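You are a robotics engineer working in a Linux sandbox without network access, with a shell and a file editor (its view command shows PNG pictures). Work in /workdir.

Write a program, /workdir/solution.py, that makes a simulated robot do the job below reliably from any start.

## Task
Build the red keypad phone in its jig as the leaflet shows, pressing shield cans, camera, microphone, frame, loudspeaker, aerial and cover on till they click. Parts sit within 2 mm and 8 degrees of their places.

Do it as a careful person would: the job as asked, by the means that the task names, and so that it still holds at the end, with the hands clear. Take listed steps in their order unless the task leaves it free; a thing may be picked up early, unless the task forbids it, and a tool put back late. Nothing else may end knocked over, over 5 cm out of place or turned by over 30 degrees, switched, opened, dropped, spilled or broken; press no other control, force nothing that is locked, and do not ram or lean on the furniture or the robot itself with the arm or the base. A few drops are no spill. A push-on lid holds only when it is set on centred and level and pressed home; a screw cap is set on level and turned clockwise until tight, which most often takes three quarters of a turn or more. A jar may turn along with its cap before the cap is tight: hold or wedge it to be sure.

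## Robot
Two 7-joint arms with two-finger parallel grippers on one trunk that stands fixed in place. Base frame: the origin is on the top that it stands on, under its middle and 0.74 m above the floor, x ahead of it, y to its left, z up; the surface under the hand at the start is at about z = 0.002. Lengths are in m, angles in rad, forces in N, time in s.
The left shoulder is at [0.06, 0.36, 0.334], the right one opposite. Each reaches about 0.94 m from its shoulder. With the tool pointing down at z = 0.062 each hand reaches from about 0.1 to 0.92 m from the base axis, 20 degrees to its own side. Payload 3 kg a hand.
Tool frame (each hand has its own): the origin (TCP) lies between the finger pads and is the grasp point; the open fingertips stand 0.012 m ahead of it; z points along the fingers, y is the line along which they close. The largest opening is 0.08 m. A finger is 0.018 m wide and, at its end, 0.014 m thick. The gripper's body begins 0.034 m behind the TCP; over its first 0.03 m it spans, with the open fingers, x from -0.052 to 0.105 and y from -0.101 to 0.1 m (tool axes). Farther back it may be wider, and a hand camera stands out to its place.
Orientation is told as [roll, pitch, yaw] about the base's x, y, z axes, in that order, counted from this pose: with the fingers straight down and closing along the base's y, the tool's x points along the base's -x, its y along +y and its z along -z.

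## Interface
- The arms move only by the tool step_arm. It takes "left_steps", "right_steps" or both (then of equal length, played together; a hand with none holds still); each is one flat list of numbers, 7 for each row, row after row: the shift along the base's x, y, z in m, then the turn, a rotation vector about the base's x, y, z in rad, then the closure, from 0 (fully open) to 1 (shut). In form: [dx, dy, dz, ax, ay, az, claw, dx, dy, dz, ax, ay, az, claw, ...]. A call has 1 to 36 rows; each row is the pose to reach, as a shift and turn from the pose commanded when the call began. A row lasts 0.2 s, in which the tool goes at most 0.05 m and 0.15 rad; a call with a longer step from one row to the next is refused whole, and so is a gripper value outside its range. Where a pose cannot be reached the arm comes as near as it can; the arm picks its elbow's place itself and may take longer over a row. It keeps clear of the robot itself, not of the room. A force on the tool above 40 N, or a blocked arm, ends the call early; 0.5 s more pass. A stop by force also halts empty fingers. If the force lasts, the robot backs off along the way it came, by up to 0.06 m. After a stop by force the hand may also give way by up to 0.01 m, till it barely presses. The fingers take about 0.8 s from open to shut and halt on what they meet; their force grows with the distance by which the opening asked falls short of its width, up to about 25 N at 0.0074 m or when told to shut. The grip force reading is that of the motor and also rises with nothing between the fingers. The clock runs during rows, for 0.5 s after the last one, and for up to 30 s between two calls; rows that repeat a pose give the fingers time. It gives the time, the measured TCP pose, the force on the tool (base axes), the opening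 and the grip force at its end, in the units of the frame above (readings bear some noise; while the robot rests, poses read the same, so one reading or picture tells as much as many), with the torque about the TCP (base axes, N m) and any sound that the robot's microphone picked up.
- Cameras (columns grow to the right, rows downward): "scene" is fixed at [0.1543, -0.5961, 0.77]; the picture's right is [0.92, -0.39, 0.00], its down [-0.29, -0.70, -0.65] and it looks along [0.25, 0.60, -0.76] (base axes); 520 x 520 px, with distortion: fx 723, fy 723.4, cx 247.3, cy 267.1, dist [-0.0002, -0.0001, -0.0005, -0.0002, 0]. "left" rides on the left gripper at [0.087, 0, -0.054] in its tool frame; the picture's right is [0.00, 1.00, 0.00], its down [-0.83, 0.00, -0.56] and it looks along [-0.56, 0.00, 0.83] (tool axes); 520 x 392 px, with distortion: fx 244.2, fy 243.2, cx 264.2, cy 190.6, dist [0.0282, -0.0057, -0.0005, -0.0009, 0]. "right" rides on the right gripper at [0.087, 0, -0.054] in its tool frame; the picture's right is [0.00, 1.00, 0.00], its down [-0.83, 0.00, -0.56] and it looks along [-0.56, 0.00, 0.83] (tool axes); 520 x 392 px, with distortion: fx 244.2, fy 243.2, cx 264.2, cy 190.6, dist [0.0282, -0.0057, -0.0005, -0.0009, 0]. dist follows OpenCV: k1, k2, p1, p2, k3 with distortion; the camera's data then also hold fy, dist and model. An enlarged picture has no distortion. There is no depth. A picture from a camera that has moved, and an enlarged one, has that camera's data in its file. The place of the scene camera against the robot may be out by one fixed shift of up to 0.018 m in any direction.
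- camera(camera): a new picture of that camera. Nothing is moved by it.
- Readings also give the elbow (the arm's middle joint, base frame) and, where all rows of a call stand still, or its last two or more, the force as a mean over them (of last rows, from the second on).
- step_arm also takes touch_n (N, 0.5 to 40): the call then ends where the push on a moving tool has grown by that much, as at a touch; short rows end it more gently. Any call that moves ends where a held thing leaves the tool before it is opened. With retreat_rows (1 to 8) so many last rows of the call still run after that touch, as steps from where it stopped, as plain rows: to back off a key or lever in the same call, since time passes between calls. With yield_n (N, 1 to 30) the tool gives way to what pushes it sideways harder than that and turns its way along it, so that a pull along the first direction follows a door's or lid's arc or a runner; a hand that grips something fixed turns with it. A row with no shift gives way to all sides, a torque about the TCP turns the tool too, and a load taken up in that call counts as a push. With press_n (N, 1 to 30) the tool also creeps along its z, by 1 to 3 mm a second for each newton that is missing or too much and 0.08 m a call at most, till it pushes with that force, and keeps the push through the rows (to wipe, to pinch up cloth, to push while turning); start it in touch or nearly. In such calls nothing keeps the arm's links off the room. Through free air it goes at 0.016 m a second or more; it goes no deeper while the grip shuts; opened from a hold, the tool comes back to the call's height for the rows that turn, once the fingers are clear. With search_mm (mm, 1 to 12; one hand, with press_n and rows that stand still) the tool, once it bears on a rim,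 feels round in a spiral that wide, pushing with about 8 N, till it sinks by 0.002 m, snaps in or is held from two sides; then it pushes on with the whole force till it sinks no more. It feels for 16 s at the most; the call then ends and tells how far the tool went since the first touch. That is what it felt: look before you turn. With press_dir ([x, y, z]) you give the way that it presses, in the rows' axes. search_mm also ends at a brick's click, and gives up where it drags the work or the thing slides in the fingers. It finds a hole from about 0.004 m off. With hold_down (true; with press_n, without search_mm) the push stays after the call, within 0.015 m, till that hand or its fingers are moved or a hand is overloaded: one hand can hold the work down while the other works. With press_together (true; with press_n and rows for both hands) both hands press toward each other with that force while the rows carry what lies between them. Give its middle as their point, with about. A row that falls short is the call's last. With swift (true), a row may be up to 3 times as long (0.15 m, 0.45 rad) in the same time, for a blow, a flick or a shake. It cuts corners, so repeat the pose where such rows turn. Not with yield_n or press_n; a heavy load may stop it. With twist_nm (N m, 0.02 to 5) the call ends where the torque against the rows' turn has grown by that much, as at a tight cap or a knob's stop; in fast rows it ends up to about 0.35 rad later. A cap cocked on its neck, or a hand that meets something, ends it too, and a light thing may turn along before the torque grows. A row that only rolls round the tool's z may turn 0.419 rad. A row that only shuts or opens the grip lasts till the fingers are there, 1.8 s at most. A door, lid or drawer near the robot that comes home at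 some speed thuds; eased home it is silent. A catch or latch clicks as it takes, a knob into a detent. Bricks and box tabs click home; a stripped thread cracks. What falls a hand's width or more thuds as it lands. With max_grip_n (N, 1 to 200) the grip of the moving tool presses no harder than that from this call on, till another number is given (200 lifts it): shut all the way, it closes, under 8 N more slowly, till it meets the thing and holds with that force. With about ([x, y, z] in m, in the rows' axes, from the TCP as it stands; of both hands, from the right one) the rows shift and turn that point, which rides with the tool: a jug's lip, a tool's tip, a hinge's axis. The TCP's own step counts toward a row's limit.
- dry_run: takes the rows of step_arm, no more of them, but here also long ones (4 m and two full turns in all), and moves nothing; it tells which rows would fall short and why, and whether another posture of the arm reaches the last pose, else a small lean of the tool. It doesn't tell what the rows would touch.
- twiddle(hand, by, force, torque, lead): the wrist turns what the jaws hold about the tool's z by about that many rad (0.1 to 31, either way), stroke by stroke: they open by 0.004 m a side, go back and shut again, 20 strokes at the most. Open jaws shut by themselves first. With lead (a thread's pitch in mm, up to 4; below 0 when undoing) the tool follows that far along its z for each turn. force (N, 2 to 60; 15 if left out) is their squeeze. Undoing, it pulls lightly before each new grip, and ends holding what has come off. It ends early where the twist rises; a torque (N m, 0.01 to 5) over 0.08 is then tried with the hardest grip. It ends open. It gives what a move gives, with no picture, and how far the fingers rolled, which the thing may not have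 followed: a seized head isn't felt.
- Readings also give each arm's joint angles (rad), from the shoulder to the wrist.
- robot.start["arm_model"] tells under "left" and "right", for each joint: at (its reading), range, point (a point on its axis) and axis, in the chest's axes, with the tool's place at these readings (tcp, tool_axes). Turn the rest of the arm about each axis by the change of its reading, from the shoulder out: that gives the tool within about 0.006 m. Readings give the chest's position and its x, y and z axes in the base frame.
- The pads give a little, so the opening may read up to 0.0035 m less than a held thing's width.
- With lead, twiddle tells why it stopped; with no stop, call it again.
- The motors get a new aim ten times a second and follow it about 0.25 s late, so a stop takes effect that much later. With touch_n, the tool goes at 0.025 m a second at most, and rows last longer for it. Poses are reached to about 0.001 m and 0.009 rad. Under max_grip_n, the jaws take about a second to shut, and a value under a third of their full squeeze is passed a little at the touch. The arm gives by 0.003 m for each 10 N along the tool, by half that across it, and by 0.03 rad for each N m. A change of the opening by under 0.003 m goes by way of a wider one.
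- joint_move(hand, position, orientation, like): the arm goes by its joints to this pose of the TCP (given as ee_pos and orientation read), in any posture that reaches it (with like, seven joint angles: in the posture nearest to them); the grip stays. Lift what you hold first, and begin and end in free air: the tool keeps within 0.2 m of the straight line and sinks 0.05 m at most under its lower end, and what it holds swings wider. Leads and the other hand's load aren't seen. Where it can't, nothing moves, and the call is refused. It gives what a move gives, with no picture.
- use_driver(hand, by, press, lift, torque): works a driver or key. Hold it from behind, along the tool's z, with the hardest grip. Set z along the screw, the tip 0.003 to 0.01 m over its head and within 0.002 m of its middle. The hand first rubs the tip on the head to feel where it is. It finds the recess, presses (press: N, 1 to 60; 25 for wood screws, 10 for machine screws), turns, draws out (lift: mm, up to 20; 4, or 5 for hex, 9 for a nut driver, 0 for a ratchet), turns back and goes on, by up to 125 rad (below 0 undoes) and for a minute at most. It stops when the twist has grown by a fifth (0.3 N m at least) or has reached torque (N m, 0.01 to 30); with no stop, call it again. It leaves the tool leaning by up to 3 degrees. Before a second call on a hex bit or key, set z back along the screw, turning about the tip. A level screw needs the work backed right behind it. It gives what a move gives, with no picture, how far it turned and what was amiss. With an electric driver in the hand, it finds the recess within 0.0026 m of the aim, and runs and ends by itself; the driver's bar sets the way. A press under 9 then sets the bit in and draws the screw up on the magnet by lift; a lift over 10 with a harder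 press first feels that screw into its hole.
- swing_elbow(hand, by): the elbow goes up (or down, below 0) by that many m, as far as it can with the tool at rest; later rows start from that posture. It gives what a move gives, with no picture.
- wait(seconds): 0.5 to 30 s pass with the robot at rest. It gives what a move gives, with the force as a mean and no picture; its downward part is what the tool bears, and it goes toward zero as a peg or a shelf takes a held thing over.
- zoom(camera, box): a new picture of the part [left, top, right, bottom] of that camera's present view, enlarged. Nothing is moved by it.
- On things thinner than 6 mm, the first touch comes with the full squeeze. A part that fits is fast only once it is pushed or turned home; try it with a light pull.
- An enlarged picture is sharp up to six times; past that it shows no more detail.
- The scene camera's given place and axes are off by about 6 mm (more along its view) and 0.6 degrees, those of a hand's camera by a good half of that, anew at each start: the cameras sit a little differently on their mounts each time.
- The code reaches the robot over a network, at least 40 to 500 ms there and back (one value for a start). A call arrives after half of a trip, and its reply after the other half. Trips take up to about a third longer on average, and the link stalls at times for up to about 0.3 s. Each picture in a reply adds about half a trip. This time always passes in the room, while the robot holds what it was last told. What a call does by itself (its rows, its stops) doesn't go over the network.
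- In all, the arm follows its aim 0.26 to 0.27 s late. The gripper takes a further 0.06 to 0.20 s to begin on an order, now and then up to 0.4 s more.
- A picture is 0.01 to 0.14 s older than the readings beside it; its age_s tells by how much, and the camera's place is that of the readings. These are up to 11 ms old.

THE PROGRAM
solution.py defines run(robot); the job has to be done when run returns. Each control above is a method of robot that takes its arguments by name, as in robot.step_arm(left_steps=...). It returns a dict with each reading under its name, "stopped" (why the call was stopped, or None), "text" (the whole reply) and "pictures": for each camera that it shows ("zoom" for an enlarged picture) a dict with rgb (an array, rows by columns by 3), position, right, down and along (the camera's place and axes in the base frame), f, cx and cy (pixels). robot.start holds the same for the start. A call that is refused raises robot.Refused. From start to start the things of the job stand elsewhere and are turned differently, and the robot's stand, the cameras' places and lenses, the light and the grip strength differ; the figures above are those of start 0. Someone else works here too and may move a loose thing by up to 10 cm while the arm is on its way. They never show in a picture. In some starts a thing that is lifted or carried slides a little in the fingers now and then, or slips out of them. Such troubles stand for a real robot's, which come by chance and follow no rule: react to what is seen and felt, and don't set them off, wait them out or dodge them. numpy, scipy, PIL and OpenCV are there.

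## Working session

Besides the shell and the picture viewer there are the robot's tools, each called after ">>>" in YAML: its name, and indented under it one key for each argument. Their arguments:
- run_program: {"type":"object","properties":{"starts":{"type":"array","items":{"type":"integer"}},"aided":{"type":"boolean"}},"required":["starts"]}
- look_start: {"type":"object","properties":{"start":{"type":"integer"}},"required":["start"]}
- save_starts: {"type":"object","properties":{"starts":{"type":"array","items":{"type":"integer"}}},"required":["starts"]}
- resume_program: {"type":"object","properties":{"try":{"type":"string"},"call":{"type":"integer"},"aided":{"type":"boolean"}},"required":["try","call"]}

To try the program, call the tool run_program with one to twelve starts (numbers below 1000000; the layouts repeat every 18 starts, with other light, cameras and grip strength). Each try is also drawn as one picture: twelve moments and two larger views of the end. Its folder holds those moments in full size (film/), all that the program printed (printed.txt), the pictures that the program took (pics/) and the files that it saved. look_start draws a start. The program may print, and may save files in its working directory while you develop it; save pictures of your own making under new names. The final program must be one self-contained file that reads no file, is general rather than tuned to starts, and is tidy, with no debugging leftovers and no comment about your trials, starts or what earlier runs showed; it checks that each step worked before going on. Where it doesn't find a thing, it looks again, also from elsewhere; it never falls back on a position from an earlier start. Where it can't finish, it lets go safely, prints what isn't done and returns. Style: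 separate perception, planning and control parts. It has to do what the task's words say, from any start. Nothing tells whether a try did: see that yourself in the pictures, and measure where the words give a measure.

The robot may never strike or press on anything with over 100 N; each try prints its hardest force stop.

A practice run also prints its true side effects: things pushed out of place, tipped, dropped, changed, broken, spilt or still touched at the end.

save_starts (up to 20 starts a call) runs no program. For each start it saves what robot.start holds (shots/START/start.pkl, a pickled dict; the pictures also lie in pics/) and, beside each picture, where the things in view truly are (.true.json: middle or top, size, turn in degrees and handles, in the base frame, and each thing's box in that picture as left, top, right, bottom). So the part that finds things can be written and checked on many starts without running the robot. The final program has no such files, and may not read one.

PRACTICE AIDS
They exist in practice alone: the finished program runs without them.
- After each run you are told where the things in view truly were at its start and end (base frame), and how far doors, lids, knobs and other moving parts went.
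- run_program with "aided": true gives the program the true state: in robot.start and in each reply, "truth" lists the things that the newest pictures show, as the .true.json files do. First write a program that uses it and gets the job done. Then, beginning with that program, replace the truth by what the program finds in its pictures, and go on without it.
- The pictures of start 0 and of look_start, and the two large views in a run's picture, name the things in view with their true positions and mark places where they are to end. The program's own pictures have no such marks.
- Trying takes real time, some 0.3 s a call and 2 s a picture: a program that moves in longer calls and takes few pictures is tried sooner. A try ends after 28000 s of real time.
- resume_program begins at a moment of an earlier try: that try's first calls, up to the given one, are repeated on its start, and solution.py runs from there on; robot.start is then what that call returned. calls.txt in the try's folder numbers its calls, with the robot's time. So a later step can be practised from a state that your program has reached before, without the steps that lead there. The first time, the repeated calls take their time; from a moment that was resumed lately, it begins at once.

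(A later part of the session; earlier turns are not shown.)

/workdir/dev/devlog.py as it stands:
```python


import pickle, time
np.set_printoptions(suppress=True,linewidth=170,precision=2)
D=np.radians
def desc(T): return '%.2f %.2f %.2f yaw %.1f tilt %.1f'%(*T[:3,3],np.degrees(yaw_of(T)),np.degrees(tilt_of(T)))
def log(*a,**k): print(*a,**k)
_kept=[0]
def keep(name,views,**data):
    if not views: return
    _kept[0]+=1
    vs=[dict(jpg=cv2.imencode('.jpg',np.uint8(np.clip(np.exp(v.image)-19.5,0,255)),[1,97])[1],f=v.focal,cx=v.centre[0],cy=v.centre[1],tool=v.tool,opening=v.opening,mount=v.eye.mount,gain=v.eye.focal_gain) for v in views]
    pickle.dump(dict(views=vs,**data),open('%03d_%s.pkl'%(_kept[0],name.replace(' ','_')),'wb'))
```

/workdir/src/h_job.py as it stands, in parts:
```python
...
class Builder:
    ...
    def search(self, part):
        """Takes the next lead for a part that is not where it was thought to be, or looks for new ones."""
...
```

```bash
cd /workdir && cat runs/04[0157]_start*/printed.txt runs/054_start*/printed.txt | grep RESULT | python -c "
import sys,re,collections
d=collections.defaultdict(list)
for l in sys.stdin:
    m=re.search(r'RESULT (.*?) \[.*misfit (\S+) (\S+) sup (\S+) like (\S+)',l)
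    if m: d[m[1]].append((float(m[4])*float(m[5]),float(m[2]),float(m[3])))
for k,v in d.items(): print('%-18s'%k,len(v),'scores',[round(x[0],2) for x in sorted(v)[:5]],'side',sorted(x[1] for x in v)[-5:],'up',sorted(x[2] for x in v)[-5:])
"
```

```text
front shell        32 scores [0.68, 0.69, 0.7, 0.7, 0.7] side [0.81, 1.04, 1.11, 1.29, 1.46] up [0.25, 0.26, 0.28, 0.35, 0.35]
earpiece           29 scores [0.72, 0.79, 0.8, 0.81, 0.81] side [0.58, 0.59, 0.65, 0.67, 0.81] up [0.36, 0.45, 0.47, 0.58, 0.74]
display            29 scores [0.08, 0.84, 0.85, 0.86, 0.86] side [0.36, 0.36, 0.4, 0.45, 0.62] up [0.45, 0.45, 0.48, 0.6, 0.82]
keypad             27 scores [0.83, 0.86, 0.89, 0.91, 0.91] side [0.67, 0.7, 0.73, 0.78, 1.15] up [0.19, 0.19, 0.24, 0.25, 0.39]
circuit board      27 scores [0.71, 0.72, 0.73, 0.74, 0.74] side [0.68, 0.69, 0.73, 0.82, 0.9] up [0.6, 0.61, 0.64, 0.73, 0.98]
small shield can   54 scores [0.86, 0.86, 0.87, 0.87, 0.87] side [0.38, 0.39, 0.4, 0.43, 0.52] up [1.28, 1.28, 1.3, 1.37, 1.39]
large shield can   48 scores [0.81, 0.82, 0.87, 0.87, 0.88] side [0.42, 0.43, 0.45, 0.5, 0.61] up [1.45, 1.47, 1.5, 1.62, 1.64]
microphone         47 scores [0.51, 0.52, 0.53, 0.53, 0.54] side [1.12, 1.14, 1.57, 1.63, 1.77] up [0.76, 0.91, 0.92, 1.86, 1.87]
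camera             46 scores [0.63, 0.64, 0.64, 0.65, 0.65] side [1.33, 1.33, 1.38, 1.39, 2.06] up [1.74, 1.76, 1.86, 2.53, 3.38]
inner frame        38 scores [0.34, 0.66, 0.66, 0.67, 0.67] side [1.03, 1.12, 1.2, 1.22, 1.33] up [1.67, 1.68, 1.68, 1.7, 1.72]
aerial             46 scores [0.6, 0.62, 0.63, 0.65, 0.65] side [1.01, 1.03, 1.11, 1.12, 1.73] up [2.31, 2.32, 2.47, 2.56, 3.54]
vibration motor    25 scores [0.8, 0.82, 0.88, 0.89, 0.89] side [0.42, 0.46, 0.48, 0.54, 1.19] up [0.65, 0.71, 0.75, 1.6, 1.98]
loudspeaker        46 scores [0.68, 0.68, 0.7, 0.7, 0.73] side [0.41, 0.43, 0.46, 0.51, 0.59] up [1.64, 1.66, 1.69, 1.82, 2.6]
SIM card           24 scores [0.65, 0.69, 0.69, 0.71, 0.71] side [0.55, 0.56, 1.08, 1.33, 1.35] up [0.99, 1.04, 1.53, 1.83, 2.39]
torch              22 scores [0.61, 0.69, 0.7, 0.7, 0.72] side [0.5, 0.52, 0.57, 0.67, 1.42] up [0.31, 0.35, 0.38, 0.4, 0.9]
earphone jack      21 scores [0.6, 0.7, 0.73, 0.75, 0.76] side [0.48, 0.53, 0.54, 0.8, 1.09] up [0.27, 0.33, 0.36, 0.37, 0.98]
battery            22 scores [0.66, 0.66, 0.67, 0.69, 0.7] side [0.74, 0.88, 0.92, 0.92, 0.97] up [0.92, 0.95, 0.96, 1.0, 2.01]
back cover         41 scores [0.66, 0.72, 0.73, 0.75, 0.76] side [0.92, 0.93, 1.04, 1.09, 1.24] up [1.31, 1.51, 1.58, 1.94, 3.47]
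```

```bash
cd /workdir; wc -l src/*.py; cat dev/build.sh; ls runs | tail -8
```

```text
   101 src/a_base.py
   266 src/b_models.py
   107 src/b_parts.py
   276 src/c_see.py
   191 src/d_find.py
   232 src/d_survey.py
    95 src/e_kin.py
   284 src/f_plan.py
   350 src/f_task.py
   282 src/g_hand.py
   465 src/h_job.py
  2649 total
#!/bin/bash
# dev/build.sh [extra.py] : src + dev helpers + extras -> solution.py.  R=runs/NNN_startK/state_CALL.pk dev/build.sh resumes from that checkpoint
cd /workdir; cat src/[a-z]_*.py dev/devlog.py dev/devrun.py "$@" > solution.py
if [ -n "$R" ]; then echo "RESUME = '/workdir/$R'" >> solution.py; fi
python -m py_compile solution.py; python -m pyflakes solution.py 2>/dev/null | grep -v redefinition | head
052_start7
053_start7
054_start14
054_start18
054_start19
054_start20
054_start22
054_start25
```

```bash
cd /workdir; cat src/h_job.py
```

```text
# ======================================================================================
# The job
# ======================================================================================

WALLS = (425.0, 525.0)  # the far and the left wall are no nearer than this to the jig's middle
LEAFLET = 170.0  # nor is the leaflet's foot
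STEEP_VIEW, SIDE_VIEW = (205, 0.17), (115, 0.7)  # the camera's height over a thing, and its angle to the vertical


class Builder:
    def __init__(self, robot):
        self.link, self.room, self.bench = Link(robot), Room(), Bench()
        self.arms = Arms(self.link, self.room)

    # ---------------------------------------------------------------- looking round

    def assume_room(self, far_wall, left_wall, leaflet):
        slope = LEAFLET_SLOPE * (self.room.ground[..., 0] - leaflet)
        self.room.furnish(far_wall, left_wall, np.clip(slope, 0, TALLEST))

    def overview(self, x, y):
        """A wide picture of the bench round the spot, and enlarged ones."""
        choice = station(self.arms.free(), x, y)
        if choice is None:
            raise Trouble("no hand gets to a place to look from")
        hand = self.arms.use(choice[0])
        hand.set_opening(FULL_OPENING)
        hand.go(choice[1])
        return hand.overview()

    @staticmethod
    def sheet(tiles):
        return Sheet(tiles, tiles[0].camera[:3, 3] + [10, 0, 0], np.array([220, 300]), 0.55)

    def survey(self):
        """Finds the jig, looks at the whole bench, calibrates the cameras, and finds all that lies there."""
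        left, right = (hand.tool[1, 3] for hand in self.arms.hands)
        for hand in self.arms.hands:
            hand.shift((min(0, 400 - hand.tool[0, 3]), 0, 380 - hand.tool[2, 3]))
        self.assume_room(690, max(left + 150, 530), 430)
        self.arms.choose_parking((300, (left + right) / 2))
        looks = []
        for aside in (50, -200, 250, 50):
            look = self.attempt(self.overview, 250, (left + right) / 2 + aside)
            looks += [look] if look else []
            if look and self.bench.find_jig([self.sheet(look[1])]):
                break
        else:
            raise Trouble("the jig is not to be seen")
        x, y = self.bench.jig.pose[:2, 3]
        self.assume_room(x + WALLS[0], y + WALLS[1], x + LEAFLET)
        self.arms.choose_parking((x, y))
        looks += filter(None, [self.attempt(self.overview, x + dx, y + dy) for dx, dy in STATIONS[:-1]])
        for hand in sorted(self.arms.hands, key=lambda hand: hand.reluctance):
            self.calibrate(hand)
        self.bench.take_stock([self.sheet(tiles) for _, tiles in looks])
        self.bench.ground = Ground([wide for wide, _ in looks])
        heights = self.bench.ground.tall_things(self.bench.things(), self.room.ground)
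        self.room.furnish(x + WALLS[0], y + WALLS[1], heights)
        return True

    def look_at_jig(self, hand, T):
        self.arms.use(hand).go(T)
        if not len(hand.eye.blues):
            hand.zoom(PICTURE / 2, 1)
        return hand.look(self.bench.jig.pose[:3, 3] + 10 * UP, 75)

    def calibrate(self, hand):
        jig = self.bench.jig
        self.arms.free()
        views = list(filter(None, [self.attempt(self.look_at_jig, hand, T) for T in calibration_poses(hand, jig)]))
        result = calibrate(jig.model, jig.pose, views) if len(views) > 2 else None
        log("calibrated", hand.side, len(views), result and (desc(result.pose), "sup %.2f" % result.support), (inverse(NOMINAL_MOUNT) @ hand.eye.mount)[:3, 3], 1000 * rotvec(inverse(NOMINAL_MOUNT) @ hand.eye.mount), "%.4f" % hand.eye.focal_gain, np.std(hand.eye.differences or [[0]], axis=0)[:3])
        keep("calibration_" + hand.side, views, jig=jig.pose)
        if result and result.support > 0.5:
            jig.pose = result.pose
        else:
            self.arms.unfit.append(hand)
            hand.reluctance += 20

    def search(self, part):
        """Takes the next lead for a part that is not where it was thought to be, or looks for new ones."""
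        if part.leads:
            part.pose = part.leads.pop(0)
            return
        middle = self.bench.jig.pose[:2, 3]
        near = middle if part.pose is None else part.pose[:2, 3]
        sheets = []
        for spot in sorted(middle + np.array(STATIONS), key=lambda spot: np.linalg.norm(spot - near)):
            look = self.attempt(self.overview, *spot)
            if look:
                sheets.insert(0, self.sheet(look[1]))
                if self.bench.find_part(part, sheets[:1], 0.5):
                    return
        if not self.bench.find_part(part, sheets, 0.2):
            raise Trouble(f"the {part.name} is not to be seen")

    # ---------------------------------------------------------------- measuring

    @staticmethod
    def look_from(hand, point, yaw, height, slant, unlike=None):
        T = vantage(hand, point, yaw, height, slant, unlike)
        if T is None:
            raise Trouble(f"the {hand.side} hand cannot look there")
        hand.go(T)

    @staticmethod
    def look_at(hand, part, T, spare=3.0):
        return hand.look(apply(T, (0, 0, part.model.size[2] / 2)), min(1.1 * part.model.radius + spare, 70 + spare))

    def pin_down(self, part, hand, yaw):
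        """Measures a loose part from two sides. Returns the pictures; None if they do not show it clearly."""
        model, thought = part.model, part.pose
        yaw += (0, 1.6, -1.6)[part.misses % 3]
        hand.set_opening(FULL_OPENING)
        self.look_from(hand, thought[:3, 3], yaw, STEEP_VIEW[0], max(STEEP_VIEW[1], model.radius / 260))
        views = [self.look_at(hand, part, thought, 14)]
        as_thought = fit(model, thought, views)
        leads = sightings(model, [close_sheet(views[0], model, thought, 16)], thought[2, 3])
        merit, T = max([(as_thought.score**3, as_thought.pose), *leads], key=lambda lead: lead[0])
        log("   steep %.2f" % as_thought.score**3, ["%.2f" % score for score, _ in leads], desc(inverse(thought) @ T))
        keep("steep_" + part.name, views[:merit < 0.3], T=thought)
        score = 0.0
        if merit > 0.12:
            T = model.turned_to(T, yaw_of(thought))
            self.look_from(hand, T[:3, 3], yaw, *SIDE_VIEW, unlike=views[0])
            views.append(self.look_at(hand, part, T, 10))
            cover = self.bench.neighbours(part, T)
            result = measure(model, T, views, cover)
            score = result.score
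            log("   found", desc(result.pose), "sup %.2f like %.2f" % (result.support, result.likeness))
            keep("found_" + part.name, views, T=T, result=result.pose)
            if score > 0.6 - 0.07 * part.doubts:
                levels = part.rest, np.median(self.bench.heights_under(part, result.pose))
                part.pose = model.turned_to(laid_flat(model, result.pose, views, levels, cover), yaw_of(thought))
                part.misses, part.doubts, part.leads = 0, 0, []
                return views
        part.misses += 1
        part.doubts = (part.doubts + 1) % 3 if score > 0.25 + 0.15 * part.doubts else 0
        if not part.doubts:
            self.search(part)
        return None

    def inspect(self, part):
        """Measures a part that has been let go at its place, and the parts that carry it. False if it is not there."""
        hand, looks = self.arms.working, []
        hand.rise()
        hand.set_opening(FULL_OPENING)
        for height, slant in (SIDE_VIEW, STEEP_VIEW):
            if looks or apart(hand.tool, part.place) > 45 or hand.tool[2, 3] > TRAVEL_HEIGHT + 10:
                self.look_from(hand, part.place[:3, 3], hand.yaw, height, slant, looks[0][0] if looks else None)
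            looks.append([self.look_at(hand, part, part.place, 6)])
            if part.model.radius < 60:
                looks[-1].append(hand.look(raised(self.bench.jig.pose, 20)[:3, 3], 62))
        keep("set_" + part.name, [*looks[0], *looks[1]], place=part.place, cover=[(p.name, p.pose) for p in self.bench.parts if p.fitted])
        part.pose = part.place
        self.bench.measure_hosts(part, looks)
        result = measure(part.model, part.place, [looks[1][0], looks[0][0]], self.bench.neighbours(part, part.place))
        part.pose = result.pose if result.score > 0.35 else part.place
        log("   RESULT", part.name, (inverse(part.place) @ part.model.turned_to(result.pose, yaw_of(part.place)))[:3, 3], np.degrees(rotvec(inverse(part.place) @ part.model.turned_to(result.pose, yaw_of(part.place)))), "misfit %.2f %.2f" % misfit(part), "sup %.2f like %.2f" % (result.support, result.likeness))
        return result.score > 0.35

    def in_hand(self, hand, part, held):
        """The part's pose in the tool's frame."""
        view = self.look_at(hand, part, hand.tool @ held)
        result = measure_held(part.model, view, held)
        log("   held", (inverse(held) @ result.pose)[:3, 3], np.degrees(rotvec(inverse(held) @ result.pose)), "sup %.2f" % result.support, "w %.2f" % hand.opening)
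        keep("held_" + part.name, [view], held=held, result=result.pose)
        return result.pose

    # ---------------------------------------------------------------- handling

    def pick(self, part, grasp):
        """Grips and lifts the part; returns its pose in the tool's frame."""
        hand, tool = grasp.hand, grasp.tool_at(part.pose)
        part.failed_grasps.append(tool)
        hand.go(hover(tool), tool, then=grasp.onward)
        hand.set_opening(grasp.opening)
        hand.move_near(backed(tool, 8))
        if not hand.settle(raised(tool, 1.3 * grasp.grounded), 0.6, 0.3 if 2 < part.model.patches[0].z < 4.2 else 0.6):
            raise Trouble(f"the fingers meet something beside the {part.name}")
        if grasp.grounded:
            hand.touch_down(1)
        view = self.look_at(hand, part, part.pose)
        cover = self.bench.neighbours(part, part.pose)
        last = fit(part.model, part.pose, [view], 1.5, LEVEL, cover, part.pose)
        log("   before grip", (inverse(part.pose) @ last.pose)[:3, 3], "sup %.2f" % last.support, "F %.1f" % hand.push)
        if last.support < 0.4 or apart(last.pose, part.pose) > 1.6:
            keep("moved_" + part.name, [view], T=part.pose)
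            raise Trouble(f"the {part.name} has moved")
        lying = last.pose
        held = inverse(grasp.hold) if grasp.opening > 80 else inverse(view.tool) @ lying @ flat(0, 0, 0, grasp.turn)
        hand.set_opening(grasp.width - grasp.squeeze, rows=8)
        hand.move_near(backed(hand.tool, 10))
        if not hand.holds(grasp.width, grasp.squeeze):
            raise Trouble(f"the {part.name} is not in the fingers")
        if part.tray and lying[2, 3] > 10 and not covers(self.bench.jig.model, self.bench.jig.pose, lying[:3, 3]):
            self.bench.stands.append((part.model, at_height(levelled(lying), 13.3 - part.model.size[2])))
        return held

    def lay(self, part, grasp, held, goal):
        """Carries the part to the goal and lets it go."""
        hand, things = grasp.hand, self.bench.things(but=[part])

        def release():
            return release_pose(part, grasp, held, goal, things, self.bench.ground)

        load = np.vstack([part.model.rim(held)[::4], finger_points(grasp.width, grasp.width)[::40]])
        hand.planner.carry(load, carrying_height(things, load, (hand.tool, release())))
        try:
            hand.rise()
            held = self.in_hand(hand, part, held)
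            hand.go(hover(release(), hand.planner.floor), release())
            hand.move_near(raised(release(), 5))
            held = self.in_hand(hand, part, held)
            if not any(hand.settle(raised(release(), spare), 0.3, 0.5) for spare in (0, 1.2, 2.4)):
                raise Trouble(f"the {part.name} meets something")
            log("   release at", (inverse(goal) @ release() @ held)[:3, 3], "F %.1f" % hand.push)
        finally:
            part.pose = hand.tool @ held @ flat(0, 0, 0, -grasp.turn)
        hand.set_opening(grasp.width + SPARE - 1)
        hand.planner.carry()
        hand.move_near(raised(hand.tool, 12))

    def carry(self, part, grasp, goal):
        """Takes the part to the goal. If that fails while it is still in the fingers, it is laid back."""
        origin = part.pose @ flat(0, 0, 0, grasp.turn)
        held = self.pick(part, grasp)
        try:
            self.lay(part, grasp, held, goal)
        except Trouble:
            if grasp.hand.holds(grasp.width, grasp.squeeze):
                self.lay(part, grasp, held, origin)
            else:
                part.placed = misfit(part)[0] < 3
                self.bench.drop(part)
            raise
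        part.failed_grasps.pop()

    def plan(self, part, goal, leaning=False):
        things = self.bench.things(but=[part])
        self.room.strew(things, self.bench.ground)
        return best_grasp(part, part.pose, goal, self.arms.free(), things, self.bench.ground, leaning)

    def plan_aside(self, part):
        """A grasp and a free place on the mat from which the part can be fitted."""
        things, ground, tried = self.bench.things(but=[part]), self.bench.ground, []
        if self.plan(part, None, leaning=True):
            for goal in free_places(part, part.place, self.bench.things(), ground, self.room):
                if len(tried) > 24:
                    break
                if all(apart(goal, T) > 50 or abs(wrap(yaw_of(goal) - yaw_of(T))) > 1 for T in tried):
                    tried.append(goal)
                    onward = best_grasp(part, goal, part.place, self.arms.free(), things, ground)
                    grasp = onward and self.plan(part, goal, leaning=True)
                    if grasp:
                        return grasp, goal
        return None, None

    def move(self, part, aside=False):
        """Takes the part to its place, or else to the mat. Tells whether it has gone to its place."""
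        views = None
        for _ in range(10):
            if part.pose is None:
                self.search(part)
            grasp, goal = None if aside else self.plan(part, part.mouth), part.mouth
            direct = grasp is not None
            if views and not direct and not aside and self.draw_out(part):
                return False
            if not direct:
                grasp, goal = self.plan_aside(part)
            log("  plan", part.name, desc(part.pose), "direct" if direct else "aside", grasp and (grasp.hand.side, grasp.grip.axis, "cost %.1f open %.0f turn %.0f" % (grasp.cost, grasp.opening, np.degrees(grasp.turn)), desc(grasp.hold @ grasp.skew @ FINGERS_DOWN)))
            if views and not grasp:
                return self.shove(part)
            if views and grasp.hand.eye is views[0].eye:
                self.arms.use(grasp.hand)
                self.carry(part, grasp, goal)
                return direct
            views = self.pin_down(part, *self.onlooker(part, grasp))
        raise Trouble(f"the {part.name} cannot be pinned down")

    def onlooker(self, part, grasp):
        """The hand that is to measure the part, and its yaw."""
        if grasp:
            return self.arms.use(grasp.hand), yaw_of(grasp.tool_at(part.pose) @ FINGERS_DOWN)
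        options = [(hand.reluctance, hand, vantage(hand, part.pose[:3, 3], 0.0, *SIDE_VIEW)) for hand in self.arms.free()]
        choice = cheapest([option for option in options if option[2] is not None])
        if choice is None:
            raise Trouble(f"the {part.name} is out of reach")
        return self.arms.use(choice[0]), yaw_of(choice[1] @ FINGERS_DOWN)

    def reach_for(self, choice, opening=0.0):
        """Brings the chosen hand along its way."""
        if choice is None:
            raise Trouble("no hand gets there")
        hand, *poses = choice
        self.arms.use(hand).go(*poses)
        hand.set_opening(opening)
        for T in poses[1:]:
            hand.move_near(T)
        return hand

    def shove(self, part):
        """Shifts a part that cannot be gripped where it lies. Tells whether it has gone to its place."""
        if lies_near_place(part):
            self.nudge(part)
            return True
        things = self.bench.things(but=[part])
        goal = roomier_place(part, things, self.bench.ground)
        if goal is not None and not np.allclose(goal, levelled(part.pose), atol=0.05):
            log("  slide to", desc(goal))
            self.slide(part, goal)
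            return False
        raise Trouble(f"there is no way to grip the {part.name}")

    def draw_out(self, part):
        """Gets a part away from an arm's base, with its tray if it stands on one. False if there is no way to."""
        hands, tray = self.arms.free(), part.tray
        away = from_base(hands, part.pose)
        if np.linalg.norm(away) > NEAR_BASE:
            return False
        if self.bench.stands_on_tray(part):
            return not tray.hauled and self.haul(tray, unit(away))
        choice = raking(part, hands, self.bench.things(but=[part]), self.bench.ground)
        log("  rake", choice and (choice[0].side, desc(choice[-1] @ FINGERS_DOWN)))
        if choice:
            self.rake(part, choice)
        return bool(choice)

    def rake(self, part, choice):
        """Sets one open finger down beside the part, and pushes it by closing the fingers."""
        hand, _, outside, T = choice
        along = unit((T[:3, 3] - part.pose[:3, 3]) @ T[:3, 1] * T[:3, 1])
        try:
            self.reach_for(choice, FULL_OPENING).touch_down(1)
            hand.set_opening(2 * part.model.radius + 6, rows=16)
            hand.set_opening(2 * part.model.radius + 14)
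            part.pose = shifted(part.pose, (FULL_OPENING / 2 - part.model.radius - 6) * along)
        finally:
            if hand.tool[2, 3] < outside[2, 3] + 1:
                hand.shift((0, 0, 5), pace=3)
                hand.shift((outside - T)[:3, 3], pace=6)

    def haul(self, tray, away):
        """Draws the tray out by one of its empty pedestals. False if there is no way to."""
        stands = [(model, T) for model, T in self.bench.stands if model.radius < 20 and covers(tray.model, tray.pose, T[:3, 3])]
        choice, shift = hauling(tray, stands, away, self.arms.free(), self.bench.things(but=[tray]), self.bench.ground)
        log("  haul", choice and (choice[0].side, desc(choice[-1] @ FINGERS_DOWN)), shift)
        if choice:
            tray.hauled = True
            hand = self.reach_for(choice, 28)
            hand.set_opening(0, rows=8)
            log("   pedestal", hand.opening)
            before = hand.tool
            hand.shift(shift, pace=2)
            self.bench.move_with_load(tray, shifted(tray.pose, (hand.tool - before)[:3, 3] * [1, 1, 0]))
            hand.set_opening(28)
            hand.shift((0, 0, 15), pace=5)
        return bool(choice)

    def slide(self, part, goal, wiggle=0.0):
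        """Slides the part to the goal under the shut fingers."""
        start = levelled(part.pose)
        spot = part.press.spot if part.press else (0, 0, part.model.size[2])
        hand = self.reach_for(fingertip_on(self.arms.free(), start @ pose(spot), np.argmax(part.model.size[:2])))
        hand.drag((goal[:3, 3] - start[:3, 3]) * [1, 1, 0], wrap(yaw_of(goal) - yaw_of(start)), wiggle)
        part.pose = goal

    def nudge(self, part):
        """Eases a part that lies on the rim of its pocket into it."""
        part.pose = part.model.turned_to(part.pose, yaw_of(part.place))
        self.slide(part, part.place, wiggle=0.8)
        part.nudges, part.presses = part.nudges + 1, 0

    def press(self, part, check=True):
        """Presses the part home with the shut fingers, harder each time."""
        spot = raised(part.place, CLICK_RISE) @ pose(part.press.spot)
        hand = self.reach_for(fingertip_on(self.arms.free(), spot, part.press.axis))
        part.clicked = hand.press(part.press.force * (1 + part.presses / 2)) or not check
        part.presses = 0 if part.clicked else part.presses + 1
        hand.shift((0, 0, 8), pace=4)
        if not part.clicked:
            raise Trouble(f"the {part.name} has not clicked")

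    def secure_host(self, part):
        """Presses the part's host home again if it has been heard to pop."""
        host = part.host
        if isinstance(host, Part) and host.press and (self.link.has_heard("pop") or not host.clicked):
            host.clicked = False
            self.press(host, check=host.presses < 2)

    def bring(self, part):
        """One step toward laying the part into its place."""
        if part.pose is None:
            self.search(part)
        blocker = self.bench.blocker(part)
        if blocker:
            self.move(blocker, aside=True)
        else:
            part.placed, part.presses = self.move(part), 0

    def seat(self, part):
        """Checks a part that was let go at its place. Tells whether it lies well; if not, it is eased in or given up."""
        seen = self.inspect(part)
        if seen and lies_in_place(part) and part.presses < 2:
            return True
        part.placed = seen and lies_near_place(part) and part.nudges % 3 < 2
        if part.placed:
            self.nudge(part)
        else:
            part.nudges += seen
            print(f"the {part.name} has not gone into its place")
        return False

    def install(self, part):
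        """One try at getting the part into its place. True once it is there."""
        if not part.placed:
            self.bring(part)
        if not part.placed:
            return False
        part.clicked = part.clicked or self.link.has_heard("snap") and part.press is not None
        if not part.clicked and not self.seat(part):
            return False
        self.secure_host(part)
        if part.press:
            if not part.clicked:
                self.press(part)
            self.secure_host(part)
            if self.inspect(part) and misfit(part)[1] > CLICK_RISE - 0.3:
                self.press(part, check=False)
                self.secure_host(part)
        part.fitted = True
        part.pose = at_height(levelled(part.pose), part.place[2, 3])
        return True

    def attempt(self, step, *arguments):
        """Runs a step. If it runs into trouble, the hands let go and the result is None."""
        try:
            return step(*arguments)
        except Trouble as trouble:
            print(trouble)
            for hand in self.arms.hands:
                hand.let_go()
            return None

    def build(self):
        for part in self.bench.loose():
            log("==", part.name, "clock", self.link.reply["clock"])
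            self.link.has_heard("snap")
            if not any(self.attempt(self.install, part) for _ in range(16)):
                return

    def finish(self):
        for hand in self.arms.hands:
            self.attempt(self.arms.park, hand)
        missing = [part.name for part in self.bench.loose()]
        print("Not fitted: " + ", ".join(missing) if missing else "The phone is built.")
        log("clock", self.link.reply["clock"])


def run(robot):
    builder = Builder(robot)
    if builder.attempt(builder.survey):
        builder.build()
    builder.finish()
```

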